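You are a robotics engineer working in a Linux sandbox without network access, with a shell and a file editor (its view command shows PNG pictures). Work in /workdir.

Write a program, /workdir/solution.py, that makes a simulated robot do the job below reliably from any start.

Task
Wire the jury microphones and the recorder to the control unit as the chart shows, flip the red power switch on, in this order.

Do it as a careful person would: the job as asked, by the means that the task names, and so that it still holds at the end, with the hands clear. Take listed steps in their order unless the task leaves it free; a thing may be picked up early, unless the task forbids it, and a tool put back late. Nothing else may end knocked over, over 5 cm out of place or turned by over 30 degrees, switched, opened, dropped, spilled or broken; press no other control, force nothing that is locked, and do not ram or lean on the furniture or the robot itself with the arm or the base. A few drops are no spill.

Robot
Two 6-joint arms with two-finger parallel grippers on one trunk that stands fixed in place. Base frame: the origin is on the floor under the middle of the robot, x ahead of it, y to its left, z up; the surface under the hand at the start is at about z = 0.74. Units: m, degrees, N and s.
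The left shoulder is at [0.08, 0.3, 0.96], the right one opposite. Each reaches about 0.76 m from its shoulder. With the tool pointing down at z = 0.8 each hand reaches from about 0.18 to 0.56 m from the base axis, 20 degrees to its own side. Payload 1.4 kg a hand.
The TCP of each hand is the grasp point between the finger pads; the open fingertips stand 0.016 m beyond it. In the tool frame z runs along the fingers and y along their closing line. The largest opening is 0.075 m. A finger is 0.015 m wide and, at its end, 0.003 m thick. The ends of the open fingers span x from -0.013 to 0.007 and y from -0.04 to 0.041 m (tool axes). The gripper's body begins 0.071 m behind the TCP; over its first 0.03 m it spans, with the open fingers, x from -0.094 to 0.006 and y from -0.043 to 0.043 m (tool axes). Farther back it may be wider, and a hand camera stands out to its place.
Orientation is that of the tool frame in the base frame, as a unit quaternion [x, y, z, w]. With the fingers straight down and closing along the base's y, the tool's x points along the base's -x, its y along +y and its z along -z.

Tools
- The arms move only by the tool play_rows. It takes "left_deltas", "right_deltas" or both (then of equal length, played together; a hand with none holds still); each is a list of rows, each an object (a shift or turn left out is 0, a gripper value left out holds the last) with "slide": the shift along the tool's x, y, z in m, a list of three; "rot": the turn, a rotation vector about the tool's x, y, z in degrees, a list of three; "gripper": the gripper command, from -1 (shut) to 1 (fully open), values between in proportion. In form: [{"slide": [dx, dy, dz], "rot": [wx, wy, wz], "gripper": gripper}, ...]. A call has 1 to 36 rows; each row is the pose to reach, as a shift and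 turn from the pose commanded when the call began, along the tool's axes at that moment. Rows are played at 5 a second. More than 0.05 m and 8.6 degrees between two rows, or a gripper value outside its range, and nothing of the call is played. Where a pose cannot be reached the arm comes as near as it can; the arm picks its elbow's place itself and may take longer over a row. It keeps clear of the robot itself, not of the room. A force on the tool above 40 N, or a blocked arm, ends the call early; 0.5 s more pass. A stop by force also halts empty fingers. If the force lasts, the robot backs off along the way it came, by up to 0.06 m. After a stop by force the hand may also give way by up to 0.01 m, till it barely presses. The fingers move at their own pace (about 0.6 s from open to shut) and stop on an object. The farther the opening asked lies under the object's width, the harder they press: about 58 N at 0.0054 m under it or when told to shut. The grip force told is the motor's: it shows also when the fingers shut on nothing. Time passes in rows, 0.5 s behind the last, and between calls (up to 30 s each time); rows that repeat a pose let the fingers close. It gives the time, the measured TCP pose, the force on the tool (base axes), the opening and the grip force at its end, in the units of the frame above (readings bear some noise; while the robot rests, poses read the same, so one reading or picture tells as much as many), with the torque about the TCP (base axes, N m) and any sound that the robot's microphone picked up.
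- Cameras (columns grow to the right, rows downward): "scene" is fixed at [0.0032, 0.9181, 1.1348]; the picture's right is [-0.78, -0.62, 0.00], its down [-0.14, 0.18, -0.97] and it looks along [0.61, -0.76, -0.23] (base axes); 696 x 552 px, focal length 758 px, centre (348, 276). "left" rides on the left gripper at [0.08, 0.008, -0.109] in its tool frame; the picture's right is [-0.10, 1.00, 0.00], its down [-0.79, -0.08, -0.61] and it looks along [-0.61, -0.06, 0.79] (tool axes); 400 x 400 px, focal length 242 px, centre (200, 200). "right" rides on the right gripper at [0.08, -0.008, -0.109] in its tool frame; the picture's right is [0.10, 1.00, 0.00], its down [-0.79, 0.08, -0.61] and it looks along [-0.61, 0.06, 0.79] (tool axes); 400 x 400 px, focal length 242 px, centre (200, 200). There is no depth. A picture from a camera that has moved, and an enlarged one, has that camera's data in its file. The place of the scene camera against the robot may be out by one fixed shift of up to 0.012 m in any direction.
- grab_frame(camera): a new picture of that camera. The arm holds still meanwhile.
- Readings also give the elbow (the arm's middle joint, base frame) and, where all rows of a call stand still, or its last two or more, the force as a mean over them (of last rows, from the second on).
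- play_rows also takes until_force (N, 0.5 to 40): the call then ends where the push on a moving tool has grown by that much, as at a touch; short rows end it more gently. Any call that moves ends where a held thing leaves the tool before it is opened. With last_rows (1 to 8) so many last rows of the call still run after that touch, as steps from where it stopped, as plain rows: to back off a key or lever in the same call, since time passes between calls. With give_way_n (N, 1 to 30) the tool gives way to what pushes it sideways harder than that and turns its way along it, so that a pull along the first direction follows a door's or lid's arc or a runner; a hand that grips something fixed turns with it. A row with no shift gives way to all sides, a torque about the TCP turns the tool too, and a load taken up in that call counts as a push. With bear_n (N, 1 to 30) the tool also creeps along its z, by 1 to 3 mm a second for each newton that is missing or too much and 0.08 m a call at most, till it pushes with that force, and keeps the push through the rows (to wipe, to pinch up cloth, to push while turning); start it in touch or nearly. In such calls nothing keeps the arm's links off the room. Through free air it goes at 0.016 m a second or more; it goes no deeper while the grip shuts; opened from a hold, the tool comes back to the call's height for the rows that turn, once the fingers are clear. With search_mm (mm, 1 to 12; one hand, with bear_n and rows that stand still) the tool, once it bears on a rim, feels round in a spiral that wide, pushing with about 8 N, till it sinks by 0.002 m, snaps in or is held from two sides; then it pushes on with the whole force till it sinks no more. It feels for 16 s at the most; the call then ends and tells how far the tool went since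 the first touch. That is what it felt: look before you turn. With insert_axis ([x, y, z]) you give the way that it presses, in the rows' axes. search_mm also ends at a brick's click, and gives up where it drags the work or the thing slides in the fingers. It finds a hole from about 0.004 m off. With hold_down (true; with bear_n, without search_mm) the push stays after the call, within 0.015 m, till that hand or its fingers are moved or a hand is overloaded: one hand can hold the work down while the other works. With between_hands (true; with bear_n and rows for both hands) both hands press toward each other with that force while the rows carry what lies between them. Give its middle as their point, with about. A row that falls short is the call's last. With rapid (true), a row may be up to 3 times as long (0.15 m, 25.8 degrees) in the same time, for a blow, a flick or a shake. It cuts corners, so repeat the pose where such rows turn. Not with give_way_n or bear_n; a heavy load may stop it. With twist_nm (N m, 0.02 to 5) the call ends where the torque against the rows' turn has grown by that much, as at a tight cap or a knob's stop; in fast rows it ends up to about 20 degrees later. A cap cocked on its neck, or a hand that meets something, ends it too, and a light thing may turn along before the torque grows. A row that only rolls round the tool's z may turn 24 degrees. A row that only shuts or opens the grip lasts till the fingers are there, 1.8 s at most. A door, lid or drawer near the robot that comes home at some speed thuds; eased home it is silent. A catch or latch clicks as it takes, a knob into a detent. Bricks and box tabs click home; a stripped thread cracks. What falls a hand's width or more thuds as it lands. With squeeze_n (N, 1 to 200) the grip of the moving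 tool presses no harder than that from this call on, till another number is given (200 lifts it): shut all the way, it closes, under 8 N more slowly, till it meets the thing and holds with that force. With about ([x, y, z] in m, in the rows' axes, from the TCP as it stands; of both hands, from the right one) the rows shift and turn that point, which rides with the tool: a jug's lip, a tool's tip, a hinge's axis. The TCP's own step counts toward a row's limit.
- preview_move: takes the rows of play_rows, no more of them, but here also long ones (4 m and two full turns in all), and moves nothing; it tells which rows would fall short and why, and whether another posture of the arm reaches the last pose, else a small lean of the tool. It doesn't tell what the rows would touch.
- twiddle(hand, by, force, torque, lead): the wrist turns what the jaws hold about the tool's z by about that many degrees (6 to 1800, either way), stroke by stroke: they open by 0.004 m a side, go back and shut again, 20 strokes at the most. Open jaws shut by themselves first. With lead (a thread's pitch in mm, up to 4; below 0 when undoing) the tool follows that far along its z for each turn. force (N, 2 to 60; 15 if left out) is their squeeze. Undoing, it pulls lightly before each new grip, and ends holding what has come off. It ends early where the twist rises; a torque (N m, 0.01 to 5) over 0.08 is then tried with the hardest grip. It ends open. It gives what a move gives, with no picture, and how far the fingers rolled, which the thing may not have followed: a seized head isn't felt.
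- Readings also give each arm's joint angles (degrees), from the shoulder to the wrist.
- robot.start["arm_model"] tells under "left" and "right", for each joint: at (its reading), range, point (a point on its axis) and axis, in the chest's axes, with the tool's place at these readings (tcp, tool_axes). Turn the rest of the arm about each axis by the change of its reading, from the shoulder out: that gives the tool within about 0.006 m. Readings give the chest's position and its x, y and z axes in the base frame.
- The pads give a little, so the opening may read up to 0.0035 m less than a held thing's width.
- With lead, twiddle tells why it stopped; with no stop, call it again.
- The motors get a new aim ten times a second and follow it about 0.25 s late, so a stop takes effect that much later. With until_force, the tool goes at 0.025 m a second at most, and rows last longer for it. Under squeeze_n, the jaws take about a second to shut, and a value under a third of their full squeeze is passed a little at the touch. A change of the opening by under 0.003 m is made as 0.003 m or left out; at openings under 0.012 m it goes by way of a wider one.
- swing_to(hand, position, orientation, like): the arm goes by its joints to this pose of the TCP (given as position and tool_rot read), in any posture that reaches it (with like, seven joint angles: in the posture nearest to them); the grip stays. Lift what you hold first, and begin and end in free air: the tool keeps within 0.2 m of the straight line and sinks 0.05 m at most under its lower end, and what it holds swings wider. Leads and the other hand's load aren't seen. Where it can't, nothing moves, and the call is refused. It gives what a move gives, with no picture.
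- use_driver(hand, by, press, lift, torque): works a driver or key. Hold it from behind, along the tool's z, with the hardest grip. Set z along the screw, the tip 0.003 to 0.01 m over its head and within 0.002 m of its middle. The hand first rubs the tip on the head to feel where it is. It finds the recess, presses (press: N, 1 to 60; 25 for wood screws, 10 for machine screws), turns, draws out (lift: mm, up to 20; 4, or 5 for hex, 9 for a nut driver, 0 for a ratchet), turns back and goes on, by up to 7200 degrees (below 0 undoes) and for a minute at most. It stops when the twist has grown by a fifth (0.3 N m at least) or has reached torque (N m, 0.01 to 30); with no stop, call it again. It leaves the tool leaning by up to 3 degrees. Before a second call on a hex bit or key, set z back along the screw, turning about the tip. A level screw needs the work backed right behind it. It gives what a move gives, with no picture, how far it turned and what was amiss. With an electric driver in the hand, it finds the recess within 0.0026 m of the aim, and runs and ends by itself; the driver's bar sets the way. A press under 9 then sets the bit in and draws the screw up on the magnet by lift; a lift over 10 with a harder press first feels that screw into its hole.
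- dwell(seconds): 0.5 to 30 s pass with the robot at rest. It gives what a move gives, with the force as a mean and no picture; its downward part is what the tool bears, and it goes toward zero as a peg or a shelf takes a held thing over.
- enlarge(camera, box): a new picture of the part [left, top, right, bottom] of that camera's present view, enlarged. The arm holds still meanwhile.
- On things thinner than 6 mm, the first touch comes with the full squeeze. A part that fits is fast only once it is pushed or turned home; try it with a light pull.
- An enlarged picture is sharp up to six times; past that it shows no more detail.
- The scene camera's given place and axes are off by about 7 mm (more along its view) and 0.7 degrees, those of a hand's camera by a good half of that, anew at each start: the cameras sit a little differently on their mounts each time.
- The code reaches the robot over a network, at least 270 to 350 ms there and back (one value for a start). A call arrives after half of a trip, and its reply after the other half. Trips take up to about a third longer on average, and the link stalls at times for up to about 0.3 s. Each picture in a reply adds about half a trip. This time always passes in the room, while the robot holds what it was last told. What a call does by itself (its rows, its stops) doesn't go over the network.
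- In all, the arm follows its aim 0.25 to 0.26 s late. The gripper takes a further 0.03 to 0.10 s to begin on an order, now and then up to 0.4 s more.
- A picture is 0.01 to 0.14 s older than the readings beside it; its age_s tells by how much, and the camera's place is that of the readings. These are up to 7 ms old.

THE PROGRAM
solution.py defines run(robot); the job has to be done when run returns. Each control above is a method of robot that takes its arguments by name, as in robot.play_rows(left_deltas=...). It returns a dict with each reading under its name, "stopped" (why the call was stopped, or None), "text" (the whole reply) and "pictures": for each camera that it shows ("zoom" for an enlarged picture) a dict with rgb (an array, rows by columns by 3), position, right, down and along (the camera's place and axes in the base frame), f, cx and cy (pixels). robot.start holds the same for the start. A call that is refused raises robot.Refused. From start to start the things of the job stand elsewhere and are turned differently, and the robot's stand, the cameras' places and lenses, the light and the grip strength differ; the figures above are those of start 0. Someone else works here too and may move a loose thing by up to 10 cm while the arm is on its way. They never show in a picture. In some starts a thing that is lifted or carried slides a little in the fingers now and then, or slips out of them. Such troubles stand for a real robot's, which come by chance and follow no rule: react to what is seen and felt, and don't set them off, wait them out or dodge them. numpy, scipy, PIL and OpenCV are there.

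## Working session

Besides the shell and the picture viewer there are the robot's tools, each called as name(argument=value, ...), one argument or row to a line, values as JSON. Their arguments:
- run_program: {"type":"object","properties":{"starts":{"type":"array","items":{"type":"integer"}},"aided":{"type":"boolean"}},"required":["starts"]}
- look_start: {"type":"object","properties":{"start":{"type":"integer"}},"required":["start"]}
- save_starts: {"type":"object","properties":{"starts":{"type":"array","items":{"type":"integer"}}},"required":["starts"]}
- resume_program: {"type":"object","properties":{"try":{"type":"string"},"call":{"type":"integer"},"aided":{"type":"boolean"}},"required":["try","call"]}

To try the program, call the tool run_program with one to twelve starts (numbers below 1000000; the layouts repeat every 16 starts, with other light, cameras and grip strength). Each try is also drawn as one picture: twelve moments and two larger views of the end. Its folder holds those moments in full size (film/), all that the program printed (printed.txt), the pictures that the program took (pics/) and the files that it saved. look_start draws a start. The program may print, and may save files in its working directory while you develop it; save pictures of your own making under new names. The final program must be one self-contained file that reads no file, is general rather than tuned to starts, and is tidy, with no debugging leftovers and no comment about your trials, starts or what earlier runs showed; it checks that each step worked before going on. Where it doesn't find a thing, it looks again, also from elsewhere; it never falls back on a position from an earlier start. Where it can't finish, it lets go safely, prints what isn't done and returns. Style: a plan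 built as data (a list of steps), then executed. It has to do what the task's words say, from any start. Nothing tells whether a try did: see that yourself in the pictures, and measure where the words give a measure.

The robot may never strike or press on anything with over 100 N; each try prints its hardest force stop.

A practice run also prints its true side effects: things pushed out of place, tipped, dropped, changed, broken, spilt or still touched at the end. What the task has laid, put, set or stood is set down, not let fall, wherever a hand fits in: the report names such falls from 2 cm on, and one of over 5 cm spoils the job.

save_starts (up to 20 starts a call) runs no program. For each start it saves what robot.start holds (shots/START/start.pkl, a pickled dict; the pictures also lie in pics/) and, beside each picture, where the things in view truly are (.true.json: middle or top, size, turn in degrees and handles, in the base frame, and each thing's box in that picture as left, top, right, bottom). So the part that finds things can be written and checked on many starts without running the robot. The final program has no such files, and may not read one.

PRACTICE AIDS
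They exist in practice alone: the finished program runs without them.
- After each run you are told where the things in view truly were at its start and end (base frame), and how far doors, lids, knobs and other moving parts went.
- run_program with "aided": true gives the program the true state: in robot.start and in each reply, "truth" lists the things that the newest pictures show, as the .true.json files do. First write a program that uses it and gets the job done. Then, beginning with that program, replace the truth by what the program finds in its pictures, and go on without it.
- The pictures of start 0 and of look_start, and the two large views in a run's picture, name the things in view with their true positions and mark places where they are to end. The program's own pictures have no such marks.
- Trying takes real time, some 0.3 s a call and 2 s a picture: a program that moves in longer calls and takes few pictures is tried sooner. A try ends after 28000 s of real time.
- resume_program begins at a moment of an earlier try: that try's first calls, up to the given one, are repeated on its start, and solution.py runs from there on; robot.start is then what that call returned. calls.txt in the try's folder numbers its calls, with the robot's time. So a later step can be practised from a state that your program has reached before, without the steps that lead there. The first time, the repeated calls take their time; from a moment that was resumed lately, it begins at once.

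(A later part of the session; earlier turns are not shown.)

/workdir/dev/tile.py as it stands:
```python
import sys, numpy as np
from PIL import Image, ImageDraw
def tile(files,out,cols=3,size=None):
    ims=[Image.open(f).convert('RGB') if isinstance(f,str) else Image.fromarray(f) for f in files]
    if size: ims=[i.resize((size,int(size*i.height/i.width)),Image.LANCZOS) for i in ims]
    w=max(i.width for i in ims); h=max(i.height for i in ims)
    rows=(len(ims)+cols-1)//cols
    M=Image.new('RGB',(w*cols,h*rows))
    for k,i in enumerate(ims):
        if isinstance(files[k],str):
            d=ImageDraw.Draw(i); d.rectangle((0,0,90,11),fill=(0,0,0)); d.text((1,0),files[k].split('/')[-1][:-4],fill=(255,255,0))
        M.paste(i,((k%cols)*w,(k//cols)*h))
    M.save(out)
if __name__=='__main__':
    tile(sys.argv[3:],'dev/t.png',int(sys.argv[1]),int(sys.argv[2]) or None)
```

```bash
cd /workdir && sed -n 1,330p src/p7_job.py
```

```text
# ----------------------------------------------------------------------- job

class Job:
    def __init__(self, robot):
        self.robot = robot
        self.arms = {side: Arm(robot, side) for side in ("left", "right")}
        self.room = Room(self.arms)
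        self.home = set()
        self.presses = Counter()
        self.pairs = {}
        self.maps = []
        self.mate = self.released = None
        self.anchor = None
        self.grasp = None
        self.busy = None
        self.dice = np.random.default_rng(0)
        self.start_afresh()

    def start_afresh(self):
        self.setbacks = self.picks = self.regrips = 0

    def use(self, arm):
        """Give one arm the table; the other waits at its own side."""
        if self.busy not in (None, arm):
            self.park()
        self.busy = arm
        return arm

    def park(self):
        self.busy.travel(hand_pose(0.30, 0.36 * self.busy.sign, 0.95, 15))
        self.busy = None

    def arm_for(self, point):
        return self.use(self.arms["left" if point[1] > -0.02 else "right"])

    # ---- survey

    def calibrate_hand(self, side):
        arm = self.use(self.arms[side])
        for x, y, z in ((0.33, 0.3, 0.885), (0.28, 0.36, 0.86), (0.36, 0.2, 0.87), (0.3, 0.1, 0.87)):
            arm.travel(hand_pose(x, y * arm.sign, z, 0), gap=OPEN)
            mount = fit_fingers(Picture(arm.zoom([100, 80, 300, 280]), arm))
            if mount is not None:
                arm.mount = mount
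                return
        raise Trouble(f"the {side} camera doesn't show its fingertips")

    def find_boxes(self, side, names):
        """Find these boxes, which stand in this order from left to right."""
        arm = self.use(self.arms[side])
        sighted = {BOXES[name]: [] for name in names}
        for x, y, yaw in ((0.36, 0.22, 0), (0.36, 0.36, 0), (0.36, 0.08, 0), (0.3, 0.28, 10), (0.3, 0.14, -10)):
            arm.travel(hand_pose(x, y * arm.sign, 0.92, 36, yaw * arm.sign), gap=0)
            picture = arm.wide_picture()
            for kind, found in sighted.items():
                found += [(score, np.mean(list(sockets.values()), axis=0)[1], picture, sockets)
                          for score, sockets in sight_boxes(picture, kind)[:4] if score > kind.least_score]
            rows = [row for row in itertools.product(*(sighted[BOXES[name]] for name in names))
                    if all(0.11 < left[1] - right[1] < 0.27 for left, right in zip(row, row[1:]))]
            if rows:
                row = dict(zip(names, max(rows, key=lambda row: sum(box[0] for box in row))))
                for source in dict.fromkeys(box[2] for box in row.values()):
                    self.room.introduce(source, {name: box[3] for name, box in row.items() if box[2] is source})
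            if self.room.known.issuperset(names):
                return
        raise Trouble("not found: " + ", ".join(name for name in names if name not in self.room.known))

    def measure_boxes(self, side, names):
        """Look at these boxes from close by; that also calibrates the arm."""
        arm = self.use(self.arms[side])
        for name in names:
            self.view_box(arm, name)

    def view_box(self, arm, name):
        """Measure a box by its free sockets, wherever it has got to."""
        x, y, _ = self.room.box(name).p
        views = [hand_pose(x - back, y + offset, 0.87, 40, yaw)
                 for back, offset, yaw in ((0.12, 0, 0), (0.12, 0.04, -15), (0.12, -0.04, 15), (0.2, 0, 0), (0.16, 0, 0))]
        for attempt, _ in enumerate(arm.visit(views, 0)):
            picture = arm.wide_picture()
            seen = self.room.observe([picture], reach=20 * MM)
            if any(box == name for box, _ in seen) or attempt and self.room.find_again(picture, name):
                return
        raise Trouble(f"the {name} isn't where it was")

    def sight_leads(self, kind):
        """The loose plugs of this kind, and the pictures that show them."""
        expected = sum(colour == kind.colour for colour, *_ in LEADS) * 2 - list(self.room.plugged.values()).count(kind)
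        plugs, pictures = [], []
        for back, y, z in ((0.255, 0.18, 1.0), (0.21, 0.06, 0.95), (0.25, 0.32, 0.96)):
            for arm in sorted(self.arms.values(), key=lambda arm: arm is not self.busy):
                views = [hand_pose(self.room.front_line() - back, y * arm.sign, z, tilt) for tilt in (12, 18, 24)]
                for _ in itertools.islice(self.use(arm).visit(views, 0), 1):
                    pictures.append(arm.wide_picture())
                    plugs += sight_plugs(pictures[-1], kind, self.room.in_open)
            plugs = distinct_plugs(plugs)
            if sum(plug.score > 0.7 for plug in plugs) >= expected:
                break
        return plugs[:expected or None], pictures

    def pair_plugs(self, kind, fixed=None):
        """Pair the loose plugs into leads; fixed is the seated end of a lead whose other end is loose."""
        plugs, self.maps = self.sight_leads(kind)
        for plug in plugs:
            plug.anchor = find_anchor(self.maps, plug, self.room)
            if plug.anchor is None and self.released and np.linalg.norm(plug.middle - self.released.middle) < 25 * MM:
                plug.anchor = self.released.anchor
        plugs += [fixed] * (fixed is not None)
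        costs = np.zeros((len(plugs), len(plugs)))
        if len(plugs) > 2:
            traced = np.min([[trace_cable(picture, plug, plugs, self.room.in_open) for plug in plugs]
                             for picture in self.maps], axis=0)
            for (i, one), (j, other) in itertools.combinations(enumerate(plugs), 2):
                costs[i, j] = min(30, traced[i, j], traced[j, i]) + min(15, self.unlikeness(one, other, fixed))
        best = min(pairings(list(range(len(plugs)))), key=lambda pairs: sum(costs[pair] for pair in pairs))
        pairs = [(plugs[i], plugs[j]) for i, j in best]
        if fixed is None:
            self.pairs[kind] = pairs
        return pairs

    def unlikeness(self, one, other, fixed):
        """How badly two plugs fit to being one lead, going by how they lie and by the last pairing."""
        def strayed(plug, earlier):
            return (np.linalg.norm(plug.middle - earlier.middle) / (20 * MM)) ** 2

        if other is fixed:
            return min(5, strayed(one, self.mate))
        earlier = [order for pair in self.pairs.get(one.kind, []) for order in (pair, pair[::-1])]
        return min([side_by_side(one, other)] + [strayed(one, a) + strayed(other, b) + 2 for a, b in earlier])

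    # ---- wiring

    def connect(self, colour, left, right):
        """Join two sockets with a lead."""
        kind = PLUGS[colour]
        while not self.home.issuperset((left, right)):
            for name, _ in (left, right):
                if self.setbacks and self.room.free_sockets(name):
                    self.room.loosen(name, 5 * MM, 0.05)
                    self.view_box(self.arm_for(self.room.box(name).p), name)
            filled = [socket for socket in (left, right) if socket in self.room.plugged]
            if not filled:
                self.plug_in(*self.first_end(kind, left, right))
            elif self.home.issuperset(filled):
                self.plug_in(*self.second_end(kind, filled[0], left, right))
            else:
                self.press_again(next(socket for socket in filled if socket not in self.home))

    def first_end(self, kind, left, right):
        """Choose the lead for two sockets, and the plug to begin with. Gives that plug and its socket.

        A pinned lead serves the socket next to where it is pinned. Otherwise the lead farthest right and in front
        is taken, so that the cable stays uncrossed and the other plug free.
        """
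        def rank(pair):
            homes = [self.room.nearest_socket(plug.anchor, kind.colour) for plug in pair if plug.anchor is not None]
            claim = sum(-1 if home in (left, right) else home not in self.room.plugged for home in homes)
            return claim + sum(plug.pose.apply([-0.04, 0, 0]) @ [0.5, 1, 0] for plug in pair)

        pairs = self.pair_plugs(kind)
        if not pairs:
            raise Trouble(f"no {kind.colour} lead in sight")
        one, other = min(pairs, key=rank)
        if one.pose.inverse().apply(other.middle)[1] > other.pose.inverse().apply(one.middle)[1]:
            one, other = other, one
        options = [(one, left, other), (other, right, one)]
        if self.room.socket(*left).p[1] - other.middle[1] < one.middle[1] - self.room.socket(*right).p[1]:
            options.reverse()
        for short, long in ((one, other), (other, one)):
            if short.anchor is not None and long.anchor is None:
                near, far = sorted((left, right), key=lambda socket: abs(self.room.socket(*socket).p[1] - short.anchor[1]))
                options = [(long, far, short), (short, near, long)]
        options.sort(key=lambda option: self.room.overshadows(option[1], option[2].middle))
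        plug, socket, self.mate = options[self.setbacks // 4 % 2]
        return plug, socket

    def second_end(self, kind, done, left, right):
        fixed = Plug(kind, self.room.socket(*done), 1.0)
        for plug, other in self.pair_plugs(kind, fixed):
            if other is fixed and plug is not fixed:
                self.mate = plug
                return plug, right if done == left else left
        raise Trouble("the lead's loose end isn't in sight")

    def plug_in(self, plug, socket):
        if self.room.beneath(plug.pose.apply([plug.kind.tip, 0, 0])):
            self.room.plugged[self.room.nearest_socket(plug.pose.p, plug.kind.colour)] = plug.kind
            raise Trouble("that plug is in a socket already")
        self.anchor = plug.anchor
        self.picks += 1
        grasp = self.pick(plug, socket) if self.picks <= 3 or plug.anchor is not None else None
        if grasp is None:
            self.picks = 0
            self.tug(plug)
            raise Trouble("the plug had to be drawn into the open")
        if not self.fit_to_insert(grasp, socket):
            self.set_down(grasp, plug, socket)
            self.picks, self.regrips = self.picks - 1, self.regrips + 1
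            if self.regrips > 2:
                raise Trouble("the plug keeps turning back")
            return
        mouth = self.line_up(grasp, socket)
        for sideways, upward in AIMS:
            grasp.arm.approach(grasp.tool_for(mouth.advanced(-grasp.kind.tip - 21 * MM)))
            mouth = self.sight_socket(grasp, socket, mouth.p) or mouth
            aim, push = mouth.advanced(0, sideways, upward), Push(grasp)
            if push.feed(aim) or push.is_stuck():
                push.press(aim.p[2])
                if self.end_push(push, socket):
                    return
            self.room.loosen(socket[0], 3 * MM, 0.02)
            grasp.arm.move(grasp.tool_for(mouth.advanced(-grasp.kind.tip - self.leeway)), stride=10 * MM)
        raise Trouble("the plug doesn't go in")

    @property
    def leeway(self):
        """How far a carried plug keeps from the boxes; less where its cable is pinned."""
        return 42 * MM if self.anchor is None else 27 * MM

    def end_push(self, push, socket):
        """Ease off, and leave the plug if the socket has taken it. Gives whether it has."""
        arm, name = push.arm, socket[0]
        if not (arm.clicked or push.is_stuck()):
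            self.vacate(socket)
            return False
        push.relax()
        self.presses[socket] += 1
        if arm.clicked or self.presses[socket] > 3:
            self.home.add(socket)
        self.room.follow(*socket, push.grasp.plug)
        self.room.plugged[socket] = push.grasp.kind
        self.start_afresh()
        self.release()
        if self.room.free_sockets(name):
            self.view_box(arm, name)
        return True

    def vacate(self, socket):
        self.room.plugged.pop(socket, None)
        self.presses.pop(socket, None)
        self.home.discard(socket)

    def view_plugged(self, arm, socket):
        """The plug in this socket as seen from above, or None if it isn't there."""
        kind = self.room.plugged[socket]
        plug = Plug(kind, self.room.socket(*socket), 1.0)
        views = [hand_pose(*plug.middle + [-back, 0, 0.085], tilt, yaw)
                 for back, tilt, yaw in ((0.01, 18, 0), (0.03, 25, 15), (0.03, 25, -15), (0.07, 35, 0))]
        for _ in arm.visit(views, 0.05):
            picture = arm.close_picture(plug.middle, 0.11)
            pose = slide_outline(picture, kind, plug.pose, 25 * MM)[1]
            pose, agreed = fit_plug([picture], kind, pose, np.r_[10 * MM, 10 * MM, 4 * MM, np.radians([4, 3, 8])])
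            if agreed > 0.5 and pose.p[2] > TABLE + 18 * MM:
                return Plug(kind, pose, agreed)
        return None

    def press_again(self, socket):
        """Take a fresh, flatter grip on a plug that hasn't clicked, and push it home."""
        arm = self.arm_for(self.room.socket(*socket).p)
        plug = self.view_plugged(arm, socket)
        if plug is None:
            self.vacate(socket)
            raise Trouble("the plug has fallen out")
        mouth = self.room.socket(*socket)
        plug.pose = level_pose(*plug.pose.p[:2], mouth.p[2], plug.pose.yaw)
        grasps = [make_grasp(arm, plug, tilt, 0, 0, plug.kind.width + 12 * MM, 0) for tilt in (48, 40, GRASP_TILT)]
        self.take(next((grasp for grasp in grasps if arm.reaches(grasp.tool)), grasps[-1]), plug)
        push = Push(self.grasp)
        push.press(mouth.p[2])
        if not self.end_push(push, socket):
            raise Trouble("the plug has come out")

    def fit_to_insert(self, grasp, socket):
        tool = grasp.tool_for(self.room.socket(*socket))
        points = tool.apply(hand_points(grasp.arm, grasp.kind.width))
        return (self.room.clearance(points) > 3 * MM and points[:, 2].min() > TABLE + 12 * MM
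                and abs(hand_numbers(tool)[4]) < 45 and grasp.arm.reaches(tool)
                and grasp.arm.reaches(tool.shifted([-0.07, 0, 0.02])))

    def whim(self):
        """A random cost that lets other options have their chance after setbacks."""
        return self.dice.random() * min(self.setbacks, 3)

    def choose_grasp(self, plug, socket, arms, picture=None):
        """The handiest grasp that keeps clear of the boxes and, with a picture, of other leads; None if there is none."""
        options = []
        for arm, tilt, twist, cant in itertools.product(
                arms, (GRASP_TILT, 15, 0), (0, -10, 10, -20, 20, 180, 165, 195), (0, -9, 9, -20, 20)):
            way = 1 if abs(twist) < 90 else -1
            too_steep = GRASP_TILT - tilt - way * plug.pitch
            regrip = 16 if way < 0 else 10 * (too_steep > 7)
            cost = (abs(too_steep) / 15 + min(abs(twist), abs(twist - 180)) / 8 + (cant / 9) ** 2 + regrip + self.whim()
                    - 3 * arm.sign * self.room.socket(*socket).p[1])
            roll = np.clip(plug.roll, -35, 35) * (abs(plug.roll) > 6)
            options.append((cost, regrip, arm, tilt, twist, cant + way * roll))
        crossed = crossings(picture, plug) if picture else []
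        best, least = None, np.inf
        for cost, regrip, arm, tilt, twist, lean in sorted(options, key=lambda option: option[0]):
            if cost >= least:
                break
            grasp = make_grasp(arm, plug, tilt, twist, lean, plug.kind.width + 14 * MM, 1.5 * MM)
            turned = plug.pose.nudged(np.r_[0, 0, 0, 0, 0, -np.clip(plug.pose.yaw, -0.8, 0.8)])
            if not (arm.reaches(grasp.tool) and arm.reaches(grasp.tool_for(turned))):
                continue
            if not regrip and not self.fit_to_insert(grasp, socket):
                cost += 10
            for play, floor in itertools.product(np.array([14, 10, 7]) * MM, (1.5 * MM, 5 * MM)):
                sweep = plug.kind.length * abs(np.sin(np.radians(twist))) / 2
                grasp = make_grasp(arm, plug, tilt, twist, lean, plug.kind.width + play + sweep, floor)
                extra = self.grasp_cost(grasp, plug, socket, picture, crossed, floor > 2 * MM)
                total = cost + extra + (14 * MM - play) / (7 * MM) + self.whim()
                if total < least:
                    best, least = grasp, total
        return best

    def grasp_cost(self, grasp, plug, socket, picture, crossed, high):
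        """How tight a grasp is among the things around. Where a cable crosses the plug, this also sets its run-in."""
        runs = [(0.0, 0.0, 4 * (len(crossed) > 0))]
        if len(crossed) and grasp.heading @ plug.pose.R[:, 0] > 0:
            onward = plug.pose.inverse().apply(self.room.socket(*socket).advanced(-0.07).p)[0] > -0.03
            runs += [(max(0.0, crossed.max() + GRASP_BACK + 22 * MM), 0.0, 2 * (not onward)),
                     (min(0.0, crossed.min() + GRASP_BACK - 22 * MM), plug.kind.tip + 10 * MM - crossed.min(), 2 * onward)]
        points = grasp.tool.apply(hand_points(grasp.arm, grasp.gap))
        for grasp.run_in, grasp.run_out, cost in sorted(runs, key=lambda run: run[2]):
            shifts = np.outer([0, grasp.run_in / 2, grasp.run_in, -grasp.run_out], grasp.heading)
            room = self.room.clearance((points + shifts[:, None]).reshape(-1, 3))
            covered, blocked = clutter(picture, plug, grasp) if picture else (0, False)
            if room > 1.5 * MM and not blocked and abs(grasp.run_in * grasp.heading @ plug.pose.R[:, 1]) < 3 * MM:
```

```bash
cd /workdir && sed -n 331,610p src/p7_job.py; cat src/p8_plan.py
```

```text
                return cost + 4 * max(0, 1 - room / (8 * MM)) + (2 + 5 * covered if high else min(60 * covered, 8))
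        return np.inf

    def pick(self, plug, socket):
        """Take a loose plug. Gives the grasp, or None if it lies too close among other things."""
        grasp = self.choose_grasp(plug, socket, self.arms.values())
        if grasp is None:
            return None
        arm = self.use(grasp.arm)
        views = overhead(plug.middle, hand_numbers(grasp.tool)[4])
        arm.travel(next(filter(arm.reaches, views), raised(grasp.tool, TRAVEL_HEIGHT)), gap=0.05)
        above = arm.close_picture(plug.middle, 0.12)
        above.mark_plugs(plug.middle)
        plug = measure_plug(above, plug, 20 * MM)
        grasp = self.choose_grasp(plug, socket, [arm], above) if plug.score > 0.5 else None
        if grasp:
            self.take(grasp, plug)
        return grasp

    def take(self, grasp, plug):
        """Go down to a plug, look once more, and close the fingers on it."""
        arm, hover = grasp.arm, grasp.rise * (0.034 if grasp.run_in else 0.022)
        arm.move(grasp.tool.shifted(grasp.rise * 0.07), grasp.tool.shifted(hover), gap=grasp.gap, stride=18 * MM)
        nearer = measure_plug(arm.close_picture(plug.middle, 0.07), plug, 0)
        shift = nearer.middle - plug.middle
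        if nearer.score < 0.45 or np.linalg.norm(shift) > 14 * MM:
            raise Trouble("the plug has moved")
        grasp.tool = grasp.tool.shifted(shift * [1, 1, 0])
        if grasp.run_in:
            arm.approach(grasp.start.shifted(hover), grasp.start.shifted(grasp.rise * 0.016))
        arm.land(grasp.start, grasp.tool)
        if arm.tool.p[2] - grasp.tool.p[2] > 6 * MM:
            raise Trouble("something lies under the fingers")
        self.grasp = grasp
        grasp.held = grasp.held.shifted((arm.tool.inverse() @ grasp.tool).p * [1, 0, 1])
        arm.set_fingers(0)
        try:
            if not -2.2 * MM < arm.gap - plug.kind.width < 1.2 * MM:
                raise Trouble(f"the fingers closed to {arm.gap / MM:.1f} mm")
            self.measure_held(grasp)
        except Trouble:
            self.release()
            raise
        if grasp.run_out:
            arm.haul(arm.tool.shifted(UP * 4 * MM - grasp.run_out * grasp.heading))

    def tug(self, plug):
        """Pinch the cable behind a plug that is hard to get at, and draw the plug into the open."""
        spot = plug.pose.apply([-0.06, 0, 0])
        arm, yaw = self.arm_for(spot), np.degrees(plug.pose.yaw)
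        views = [view for heading in (yaw, yaw / 2, 0) for view in overhead(spot, heading, -0.015)]
        for _ in itertools.islice(arm.visit(views, 0.05), 2):
            picture = arm.close_picture(spot, 0.2)
            seen = measure_plug(picture, plug, 20 * MM)
            pinches = sorted(self.pinches(arm, picture, seen), key=lambda pinch: pinch[0])
            pinch = next((pinch for pinch in pinches if arm.reaches(pinch[1])), None)
            if pinch:
                break
        else:
            raise Trouble("no way to get at the plug or its cable")
        _, tool, point, heading = pinch
        shift = self.way_out(arm, tool, seen.middle, point, heading)
        arm.move(tool.shifted(UP * 0.07), tool.shifted(UP * 0.02), gap=PINCH_GAP)
        arm.land(tool.shifted(-UP * (2 * MM + abs(tool.R[2, 1]) * PINCH_GAP / 2)))
        arm.set_fingers(0)
        try:
            if not 0.4 * MM < arm.gap < 9 * MM:
                raise Trouble("the fingers missed the cable")
            arm.haul(tool.shifted(UP * 0.008 + shift / 6), tool.shifted(UP * 0.012 + shift))
        finally:
            arm.set_fingers(PINCH_GAP)

    def pinches(self, arm, picture, plug):
        """Hand poses that pinch this plug's cable clear of the boxes, as (cost, pose, point, heading)."""
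        for (cost, point, heading), tilt, lean, way in itertools.product(
                cable_grips(picture, plug, self.room.in_open), (8, 22), (0, -18, 18), (1, -1)):
            tool = hand_pose(0, 0, 0, tilt, np.degrees(np.arctan2(way * heading[1], way * heading[0])), lean)
            tool = tool.shifted(point - 4 * MM * way * heading - tool.apply(FINGERTIP))
            points = tool.apply(hand_points(arm, PINCH_GAP))
            sink = points[:, 2].min() - TABLE - 0.3 * MM
            if self.room.clearance(points - UP * sink) > 3 * MM:
                yield cost + tilt / 15 + abs(lean) / 6 + self.whim(), tool.shifted(-UP * sink), point, heading

    def way_out(self, arm, tool, middle, point, heading):
        """How to shift a pinched cable so that its plug comes to lie clear of the boxes and their cables."""
        options = []
        points = tool.apply(hand_points(arm, PINCH_GAP))
        for angle, length in itertools.product(np.radians(np.arange(-100, 101, 20)), (0.05, 0.075, 0.1)):
            shift = -length * turn(UP * angle) @ heading
            end = trailed(middle, point, shift)
            free = min(self.room.clearance(points + share * shift) for share in (0.3, 0.6, 1))
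            if free > 3 * MM and arm.reaches(tool.shifted(shift)):
                cables = [self.room.socket(*socket).inverse().apply(end)[1] for socket in self.room.plugged]
                off_band = [abs(self.room.front_line() - 0.125 - x) for x in (end[0], (point + shift)[0] + 0.02)]
                options.append((np.clip(1 - np.abs(cables) / 0.05, 0, 1).sum() * 4 + (max(off_band) / 0.05) ** 2
                                + abs(angle) / 2 + 10 * length + self.whim() / 2, shift))
        if not options:
            raise Trouble("no room to draw the plug out")
        return min(options, key=lambda option: option[0])[1]

    def measure_held(self, grasp):
        """Measure how the plug sits in the fingers. Gives the picture."""
        if grasp.arm.gap < grasp.kind.width - 5 * MM:
            raise Trouble("the plug has slipped out")
        picture = grasp.arm.close_picture(grasp.plug.p, 0.075)
        held, agreed = fit_held(picture, grasp.kind, grasp.held)
        if agreed < 0.45:
            raise Trouble("the plug isn't square in the fingers")
        grasp.held = held
        return picture

    def bring(self, grasp, target):
        """Carry the plug low over the table to this pose."""
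        start = grasp.plug
        lifted = start.shifted(grasp.rise * 0.02) if start.p[2] < TABLE + 25 * MM else start
        line = self.room.front_line(*sorted((start.p[1], target.p[1]))) - grasp.kind.tip - self.leeway
        ends = [raised(level_pose(min(pose.p[0], line), *pose.p[1:], pose.yaw), CARRY_HEIGHT) for pose in (lifted, target)]
        grasp.arm.haul(*map(grasp.tool_for, (lifted, *ends, target)))

    def sight_socket(self, grasp, socket, expected, search=False):
        """Measure the held plug and its socket. Gives the socket's pose as this view has it, or None if it is hidden."""
        picture = self.measure_held(grasp)
        if abs(grasp.plug.inverse().apply(expected)[1]) > 20 * MM:
            picture = grasp.arm.close_picture(expected, 0.13)
        picture.cover((picture.tool @ grasp.held).apply(grasp.kind.metal))
        if search:
            self.room.loosen(socket[0], 12 * MM, 0.1)
            seen = self.room.observe([picture], [socket[0]], reach=26 * MM, depths=np.arange(12, -40, -12) * MM)
        else:
            self.room.loosen(socket[0], 1 * MM, 0.005)
            seen = self.room.observe([picture], [socket[0]], reach=14 * MM)
        return grasp.arm.tool @ picture.tool.inverse() @ self.room.socket(*socket) if socket in seen else None

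    def line_up(self, grasp, socket):
        """Bring the plug before its socket, by way of a place beside it if the fingers hide it. Gives the socket's pose."""
        back = -grasp.kind.tip - self.leeway
        for offset, height in ((0, 0), (-0.042, 0.02), (0.048, 0.02), (-0.055, 0.035)):
            mouth = self.room.socket(*socket)
            self.bring(grasp, mouth.advanced(back, offset * grasp.arm.sign, height))
            seen = self.sight_socket(grasp, socket, mouth.p, search=grasp.arm.strained or offset != 0)
            if seen and (offset or np.linalg.norm(seen.p - mouth.p) > 6 * MM):
                grasp.arm.haul(grasp.tool_for(seen.advanced(back)))
            if seen:
                return seen
        raise Trouble("the socket isn't where it was")

    def places(self, grasp, yaws, former=None):
        """The poses in which a held plug can be laid down; first those in the clear, to which its cable bends gently."""
        kind, plug, options = grasp.kind, grasp.plug, []
        ground = lanes(np.zeros(3), [1, 0], np.arange(-kind.tail, kind.tip + 8 * MM, 3 * MM), np.arange(1.5, 23, 3) * MM)
        line, pivot = self.room.front_line(plug.p[1], plug.p[1]), [-kind.tail - 0.04, 0, 0]
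        for back, aside, yaw in itertools.product(np.arange(15, 200, 15) * MM, np.arange(-120, 121, 20) * MM, yaws):
            place = level_pose(line - back, plug.p[1] + aside, TABLE + kind.height / 2, yaw)
            points, tail = place.apply(ground.reshape(-1, 3)), place.apply([-kind.tail, 0, 0])
            covered = np.max([picture.sample("is lead", points) for picture in self.maps], axis=0)
            if former is not None:
                covered *= np.abs(former.pose.inverse().apply(points)[:, 1]) > kind.width / 2 + 5 * MM
            cost = 30 * covered.mean() + np.linalg.norm(place.apply(pivot) - plug.apply(pivot)) / 0.05 + 1.5 * abs(yaw)
            cost += max(0, back - 0.16) / 0.02
            if self.anchor is not None:
                cost += max(0, np.linalg.norm(tail - self.anchor) + 0.02 - LEASH) / (8 * MM)
            options.append((cost, place))
        for _, place in sorted(options, key=lambda option: option[0]):
            tool = grasp.resting(place)
            if (self.room.clearance(place.apply(np.vstack([kind.metal, kind.relief]))) > 14 * MM
                    and self.room.clearance(tool.apply(hand_points(grasp.arm, kind.width + 10 * MM))) > 4 * MM
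                    and grasp.arm.reaches(tool)):
                yield place

    def is_handy(self, plug, socket):
        """Whether a plug that lies so can be taken and inserted with one grip."""
        grasps = [make_grasp(arm, plug, GRASP_TILT, 0, 0, plug.kind.width + 14 * MM, 1.5 * MM) for arm in self.arms.values()]
        return any(self.room.clearance(grasp.tool.apply(hand_points(grasp.arm, grasp.gap))) > 8 * MM
                   and grasp.arm.reaches(grasp.tool) and self.fit_to_insert(grasp, socket) for grasp in grasps)

    def set_down(self, grasp, former, socket):
        """Lay the plug down where it can be taken in the right way, or else as near to that as the wrist turns."""
        yaw = grasp.plug.yaw
        yaws = np.sign(yaw) * np.arange(0, max(abs(yaw) - 0.3, 0.1), np.radians(15))
        places = list(itertools.islice(self.places(grasp, yaws, former), 40))
        if not places:
            raise Trouble("no room to lay the plug down")
        place = next((place for place in places if self.is_handy(Plug(grasp.kind, place, 1.0), socket)),
                     min(places, key=lambda place: abs(place.yaw)))
        self.lay(grasp, place)

    def lay(self, grasp, place):
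        start = grasp.plug
        lifted = start.shifted(grasp.rise * max(0, TABLE + 26 * MM - start.p[2]))
        grasp.arm.haul(grasp.tool_for(lifted), grasp.tool_for(raised(place, TABLE + 26 * MM)))
        grasp.arm.land(grasp.resting(place))
        self.release()

    def release(self):
        self.grasp.arm.set_fingers(self.grasp.kind.width + 10 * MM)
        self.grasp, self.released = None, Plug(self.grasp.kind, self.grasp.plug, 1.0, self.anchor)
        self.withdraw()

    def withdraw(self):
        """Lift the open hand straight away from the table."""
        arm = self.busy
        if arm and arm.tool.p[2] < TRAVEL_HEIGHT - 0.02:
            arm.command = arm.read_tool
            arm.steer(arm.read_tool.shifted([-0.004, 0, 0.02]), raised(arm.read_tool.shifted([-0.02, 0, 0]), TRAVEL_HEIGHT),
                      stride=12 * MM)

    def let_go(self):
        """Lay down whatever is held, and lift the hand clear."""
        grasp = self.grasp
        if grasp is None:
            return self.withdraw()
        arm, plug = grasp.arm, grasp.plug
        arm.command = arm.read_tool
        if plug.p[2] > TABLE + 14 * MM and arm.gap > 3 * MM:
            line = self.room.front_line(plug.p[1], plug.p[1]) - grasp.kind.tip - 0.02
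            back = level_pose(min(plug.p[0], line), *plug.p[1:], plug.yaw)
            arm.steer(arm.as_read(grasp.tool_for(back)), stride=10 * MM)
            place = next(self.places(grasp, [plug.yaw]), back)
            above, rest = grasp.tool_for(raised(place, plug.p[2])), grasp.resting(place)
            if arm.steer(arm.as_read(above), arm.as_read(rest.shifted(UP * 8 * MM)), stride=10 * MM):
                arm.steer(arm.as_read(rest), stride=2 * MM)
        self.release()

    def check_wiring(self):
        """Make sure that no plug lies loose; a new try puts back any that has come out."""
        for lead in LEADS:
            self.connect(*lead)
        if any(plug.score > 0.65 for kind in PLUGS.values() for plug in self.sight_leads(kind)[0]):
            sockets = sorted(self.room.plugged, key=lambda socket: self.room.socket(*socket).p[1])
            empty = [socket for socket in sockets if not self.view_plugged(self.arm_for(self.room.socket(*socket).p), socket)]
            for socket in empty:
                self.vacate(socket)
            if empty:
                raise Trouble("no plug in " + ", ".join(map(" ".join, empty)))

    # ---- switch

    def view_switch(self, arm):
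        box = self.room.box("control")
        views = [hand_pose(*box.apply(KNOB + [-back, offset, 0.08]), tilt, np.degrees(box.yaw))
                 for back, offset, tilt in ((0, 0, 18), (0.02, 0.02, 25), (0.02, -0.02, 25), (0.04, 0, 32))]
        for _ in arm.visit(views, OPEN):
            seen = sight_knob(arm.close_picture(box.apply(KNOB), 0.12), box)
            if seen:
                return seen
        raise Trouble("the switch isn't in sight")

    def switch_on(self):
        """Grip the knob and slide it to ON, bearing down on it so that the unit stays put."""
        arm = self.arm_for(self.room.box("control").p)
        knob, on = self.view_switch(arm)
        if on:
            return
        tools = [hand_pose(*knob.apply([-5 * MM, 0, 14 * MM]), tilt, np.degrees(knob.yaw)) for tilt in (20, 26, 32)]
        tool = next(filter(arm.reaches, tools), tools[-1])
        arm.move(tool.shifted(UP * 0.025), gap=KNOB_GAP)
        arm.approach(tool.shifted(UP * 8 * MM))
        arm.approach(tool, stride=4 * MM)
        if arm.tool.p[2] - tool.p[2] > 6 * MM:
            raise Trouble("a finger has come down on the knob")
        arm.set_fingers(0)
        start, slack, way, arm.clicked = arm.read_tool, arm.slack, -knob.R[:, 1], False
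        for force in np.arange(3, arm.strongest(knob.p, way), 1.5):
            slid, clicked = (arm.read_tool.p - start.p) @ way, arm.clicked
            if slid - 0.4 * MM * force > KNOB_TRAVEL + 4 * MM or arm.gap < KNOB_SIZE[1] / 2:
                break
            load = arm.yielding(knob.p, force * way - max(0, force - 4) * (1 + self.setbacks / 2) * UP)
            if not arm.steer(start.shifted((slid + 2 * MM) * way) @ load @ slack, stride=10 * MM) or clicked:
                break
        arm.steer(arm.read_tool @ slack, stride=15 * MM)
        arm.set_fingers(KNOB_GAP)
        arm.move(arm.tool.shifted(UP * 0.03), stride=15 * MM)
        if not self.view_switch(arm)[1]:
            raise Trouble("the switch isn't at ON")


# ---------------------------------------------------------------------- plan

LEADS = [
    ("red", ("recorder", "IN"), ("control", "REC")),
    ("blue", ("microphone 2", "OUT"), ("microphone 3", "IN")),
    ("blue", ("microphone 1", "OUT"), ("microphone 2", "IN")),
    ("blue", ("control", "MICS"), ("microphone 1", "IN")),
]
MICROPHONES = ["microphone 1", "microphone 2", "microphone 3"]

Step = namedtuple("Step", "title action arguments tries", defaults=((), 3))

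PLAN = [
    Step("calibrate the left hand", Job.calibrate_hand, ("left",)),
    Step("find the recorder and the control unit", Job.find_boxes, ("left", ["recorder", "control"])),
    Step("calibrate the right hand", Job.calibrate_hand, ("right",)),
    Step("find the microphones", Job.find_boxes, ("right", MICROPHONES)),
    Step("measure from the right", Job.measure_boxes, ("right", MICROPHONES[::-1])),
    Step("measure from the left", Job.measure_boxes, ("left", ["recorder", "control", "microphone 1"])),
    *[Step(f"join {' '.join(left)} to {' '.join(right)}", Job.connect, (colour, left, right), tries=20)
      for colour, left, right in LEADS],
    Step("check the wiring", Job.check_wiring, tries=12),
    Step("flip the power switch on", Job.switch_on, tries=6),
]
LAST = Step("take the hands away", Job.park)


def carry_out(job, step):
    """Do a step; after each setback, let go and try again. Gives whether it was done."""
    job.start_afresh()
    for _ in range(step.tries):
        try:
            step.action(job, *step.arguments)
            return True
        except (Trouble, job.robot.Refused) as trouble:
            print(f"Setback while trying to {step.title}: {trouble}")
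            job.setbacks += 1
            job.let_go()
    return False


def run(robot):
    job = Job(robot)
    for number, step in enumerate(PLAN):
        if not carry_out(job, step):
            print("Not done: " + "; ".join(step.title for step in PLAN[number:]))
            break
    carry_out(job, LAST)
```

```bash
cd /workdir && export OMP_NUM_THREADS=1 OPENBLAS_NUM_THREADS=1 && cat dev/tr.sh; dev/tr.sh 27 99 330 346 200; echo; dev/tr.sh 27 75 352 366 200
```

```text
#!/bin/bash
# tr.sh RUN START A B
awk -v a=$3 -v b=$4 '{c=substr($1,2)+0; if (c>=a && c<=b) print}' /workdir/runs/$(printf %03d $1)_start$2/trace.txt | grep -v "^\[[0-9]* [0-9]*s\]       f " | grep -v fit_held | sed 's/^\[\([0-9]*\) [0-9]*s\] */\1 /; s/  */ /g' | cut -c1-${5:-190}
332 pairs [['501,-79/-115 0.99 ANCHOR 565,79', '451,-57/-115 0.98']]
332 plug_in [('control', 'MICS')]
332 grasp left [499. -66. 762. 30. -95. 9.] gap 36 plug yaw -115 
334 measure_plug 1.00 [493.7 -91.1 747.9] [ -0.2 0.9 -112.5] d [-0.8 0.7 1. ] [4.4 0.7 2.7] gap 50.2
334 grasp left [ 502. -65. 761. 30. -113. 9.] gap 31 plug yaw -113 
336 measure_plug 1.00 [490.7 -94.8 747.2] [ 1.9 -2.3 -112.3] d [ 4.5 -1.3 0.2] [ 2.1 -2.3 0.2] gap 31.2
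340 held 0.96 [490.6 -94.3 749.4] [ 10.1 -2.7 -112.8] d [-1.5 -0.1 1.4] [ 1. -2.7 -0. ] gap 16.3
340 line_up [('control', 'MICS')]
342 !! ["left hand out of reach, approached as far as the arm can: row 1 (row 1: the arm can't take that pose from this posture; short by 0.009 m and 5.0 degrees)"]
342 PRINT Setback while trying to join control MICS to microphone 1 IN: the left arm was stopped on its way
342 let_go []
343 !! ["left hand out of reach, approached as far as the arm can: row 1 (row 1: the arm can't take that pose from this posture; short by 0.002 m and 4.0 degrees)"]

354 pairs [['485,197/-121 0.81', '439,220/-122 0.73']]
354 plug_in [('microphone 1', 'IN')]
354 grasp left [ 442. 232. 759. 30. -102. 0.] gap 36 plug yaw -122 
356 measure_plug 0.89 [432.1 203.8 747.3] [ 1. 0.4 -120.3] d [-0.1 0.8 0.3] [2.8 0.4 1.5] gap 49.7
356 grasp left [ 444. 228. 759. 30. -110. 0.] gap 34 plug yaw -120 RUN -13 38
358 measure_plug 0.84 [431. 202.8 746.2] [ -0.8 4.4 -119.9] d [ 1.3 -0.5 -0.8] [-1.8 4.4 0.3] gap 33.8
363 held 0.86 [430.8 200.5 747.9] [ 0.1 -2.3 -110.5] d [1.1 0.1 0.4] [ 0. -2.6 0. ] gap 16.1
364 !! ['left hand out of reach, approached as far as the arm can: row 4 (row 4: joint 6 at its end (1 is at the shoulder); short by 0.007 m and 0.0 degrees)']
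364 PRINT Setback while trying to join control MICS to microphone 1 IN: the left arm was stopped on its way
364 let_go []
```

```bash
cd /workdir && export OMP_NUM_THREADS=1 OPENBLAS_NUM_THREADS=1 && dev/tr.sh 27 75 442 600 170 | grep -v "^ *$" | head -150
```

```text
442 pairs [['506,220/2 0.84', '531,-5/-2 1.00']]
442 plug_in [('control', 'MICS')]
442 grasp left [494. 222. 762. 30. -18. 9.] gap 36 plug yaw 2 
444 measure_plug 0.96 [519.4 217.5 747.2] [0.4 4.2 2.1] d [0.2 0.1 0.2] [ 1.7 4.2 -0.1] gap 49.9
444 grasp left [492. 216. 765. 30. -8. 9.] gap 34 plug yaw 2 
446 measure_plug 0.44 [523.6 223.3 746.1] [ 4.4 -5.2 12.6] d [ 4.3 5.6 -0.9] [ 4. -5.1 10.5] gap 33.8
446 propped 1.00 [520.8 222.8 747.1] [0.1 4.1 2.8]
450 held 0.97 [515.3 219. 747.3] [ 9.6 7.4 -6.9] d [-5.5 -0.1 0.2] [0.8 7.4 0.1] gap 16.1
450 line_up [('control', 'MICS')]
452 strain 3.0 [454.1 216. 790.4] [179.5 34.7 174. ]
453 strain 3.6 [454.3 210.8 791. ] [178.1 34.7 174.2]
454 strain 4.4 [454.2 201.7 791.9] [176.9 34.8 174.7]
456 strain 3.0 [461. 155.6 793.3] [177.5 36.7 177.8]
457 strain 3.2 [461.6 145. 794.6] [177.5 36.8 178.9]
458 strain 3.7 [461.9 137.5 792.2] [176.8 36.7 179.1]
459 strain 4.7 [460.8 129. 793.2] [175.5 36.8 179.3]
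460 strain 4.5 [462.3 127.2 784.3] [175.8 36.7 179.3]
461 strain 4.2 [464.1 126.2 776.5] [176.1 37.1 179.5]
462 held 0.48 [503.6 128.1 758. ] [ 2.3 -2.9 1.6] d [15.3 -0.1 -5.1] [-1.6 -3.2 -0.1] gap 16.1
462 observe ['clMICS'] {'cl': [545.5, 156.0, 3.3, -0.4, -0.1]}
462 mouth [ 4.7 -4.3 -0.8]
463 strain 4.9 [456.1 120.4 783.3] [ 173.4 34.7 -178.9]
465 held 0.62 [519.4 120.3 756.8] [2.8 1.9 5. ] d [ 7.8 -0.3 -4.6] [-0. 1.4 0.1] gap 16.1
465 observe ['clMICS'] {'cl': [545.0, 154.6, 1.0, -0.3, -0.1]}
465 mouth [-2.5 -2.5 -0. ]
495 !! ['stopped in row 4 (left hand): the arm was blocked; the commanded pose is now the measured one']
495 PUSHED blue left f 16.1 NOCLICK [ 2.5 19.5 -7.2] [ 3.3 -1.8 -1.5]
499 stuck False
502 held 0.64 [524.2 111.2 769. ] [ 0.6 -12.7 1.2] d [8.5 0.2 1.1] [ -1.2 -11.6 0.1] gap 16.1
502 observe [] {}
502 mouth None
535 !! ['stopped in row 8 (left hand): the arm was blocked; the commanded pose is now the measured one']
535 PUSHED blue left f 14.8 NOCLICK [-0.4 14.7 -5.3] [ 1.9 2.5 -0.3]
539 stuck False
542 held 0.60 [526.1 105.8 759.5] [1. 9.6 1.5] d [ 4.9 -0.1 -9.8] [ 0.7 11.6 0.2] gap 16.1
542 observe [] {}
542 mouth None
573 PUSHED blue left f 17.3 NOCLICK [27.2 19.6 4.7] [-0.9 -2.5 5.4]
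577 stuck True
579 press_again [('control', 'MICS')]
581 view_plugged 0.00 [539.1 101.4 765.7] [-0.1 0. 6.2] d [0. 0. 0.] [0. 0. 0.] gap 49.9
583 view_plugged 0.00 [539.6 96.8 765.7] [-0.1 0. 6.2] d [0. 0. 0.] [0. 0. 0.] gap 49.9
585 view_plugged 0.00 [531.4 110.4 765.7] [-0.1 0. 6.2] d [0. 0. 0.] [0. 0. 0.] gap 49.9
587 view_plugged 0.00 [525.8 104.5 765.7] [-0.1 0. 6.2] d [0. 0. 0.] [0. 0. 0.] gap 49.9
587 PRINT Setback while trying to join control MICS to microphone 1 IN: the plug has fallen out
587 let_go []
590 observe [] {}
593 observe [] {}
593 observe ['clMICS'] {'cl': [536.1, 146.0, 4.8, -0.1, -0.2]}
600 pairs [['474,156/16 0.99', '531,-5/-2 1.00']]
600 plug_in [('control', 'MICS')]
600 grasp left [462. 153. 759. 30. 16. 0.] gap 31 plug yaw 16 
```

```bash
cd /workdir && export OMP_NUM_THREADS=1 OPENBLAS_NUM_THREADS=1 && cat dev/notes.py | head -50; ls runs/027_start75 | head; python dev/notes.py 27:75 4 400 map,_plug,held,obs 436-600
```

```text
import sys,glob,pickle; sys.path.insert(0,'/workdir/dev')
import numpy as np, cv2
from tile import tile
def folder(run):
    r,_,s=run.partition(':'); return sorted(glob.glob(f'/workdir/runs/{int(r):03d}_start{s or "*"}'))[0]
def load(run): return pickle.load(open(folder(run)+'/log.pkl','rb'))
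def render(n,size,pts=True):
    im=n['rgb'] if n['rgb'].ndim==3 else cv2.imdecode(n['rgb'],1); k=size/max(im.shape[:2]); im=cv2.resize(im,None,fx=k,fy=k,interpolation=cv2.INTER_AREA if k<1 else cv2.INTER_CUBIC)
    if pts and n.get('pts') is not None:
        for p in np.clip((n['pts']+0.5)*k-0.5,-1000,3000): cv2.circle(im,tuple(np.round(p*16).astype(int).tolist()),12,(255,255,0),-1,cv2.LINE_AA,4)
    cv2.putText(im,f"{n.get('call')} {n['tag']}",(3,14),0,0.5,(0,255,0),1); return im
def pick(run,sel):
    N=[n for n in load(run)['notes'] if 'rgb' in n and not n['tag'].startswith('_held')]
    tags=[s for s in sel if not s[0].isdigit()]; rng=[tuple(map(int,(s.split('-')*2)[:2])) for s in sel if s[0].isdigit()]
    return [n for n in N if (not tags or any(t in n['tag'] for t in tags)) and (not rng or any(a<=n['call']<=b for a,b in rng))]
if __name__=='__main__':
    tile([render(n,int(sys.argv[3])) for n in pick(sys.argv[1],sys.argv[4:])],'/workdir/dev/t.png',int(sys.argv[2]))
calls.txt
film
film.png
log.pkl
pics
printed.txt
solution.py
trace.txtTraceback (most recent call last):
  File "/workdir/dev/notes.py", line 17, in <module>
    tile([render(n,int(sys.argv[3])) for n in pick(sys.argv[1],sys.argv[4:])],'/workdir/dev/t.png',int(sys.argv[2]))
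    ~~~~^^^^^^^^^^^^^^^^^^^^^^^^^^^^^^^^^^^^^^^^^^^^^^^^^^^^^^^^^^^^^^^^^^^^^^^^^^^^^^^^^^^^^^^^^^^^^^^^^^^^^^^^^^^^
  File "/workdir/dev/tile.py", line 6, in tile
    w=max(i.width for i in ims); h=max(i.height for i in ims)
ValueError: max() iterable argument is empty
```

```bash
cd /workdir && export OMP_NUM_THREADS=1 OPENBLAS_NUM_THREADS=1 && python dev/notes.py 27:75 4 400 map held obs 436-600
```

```text
(no output)
```

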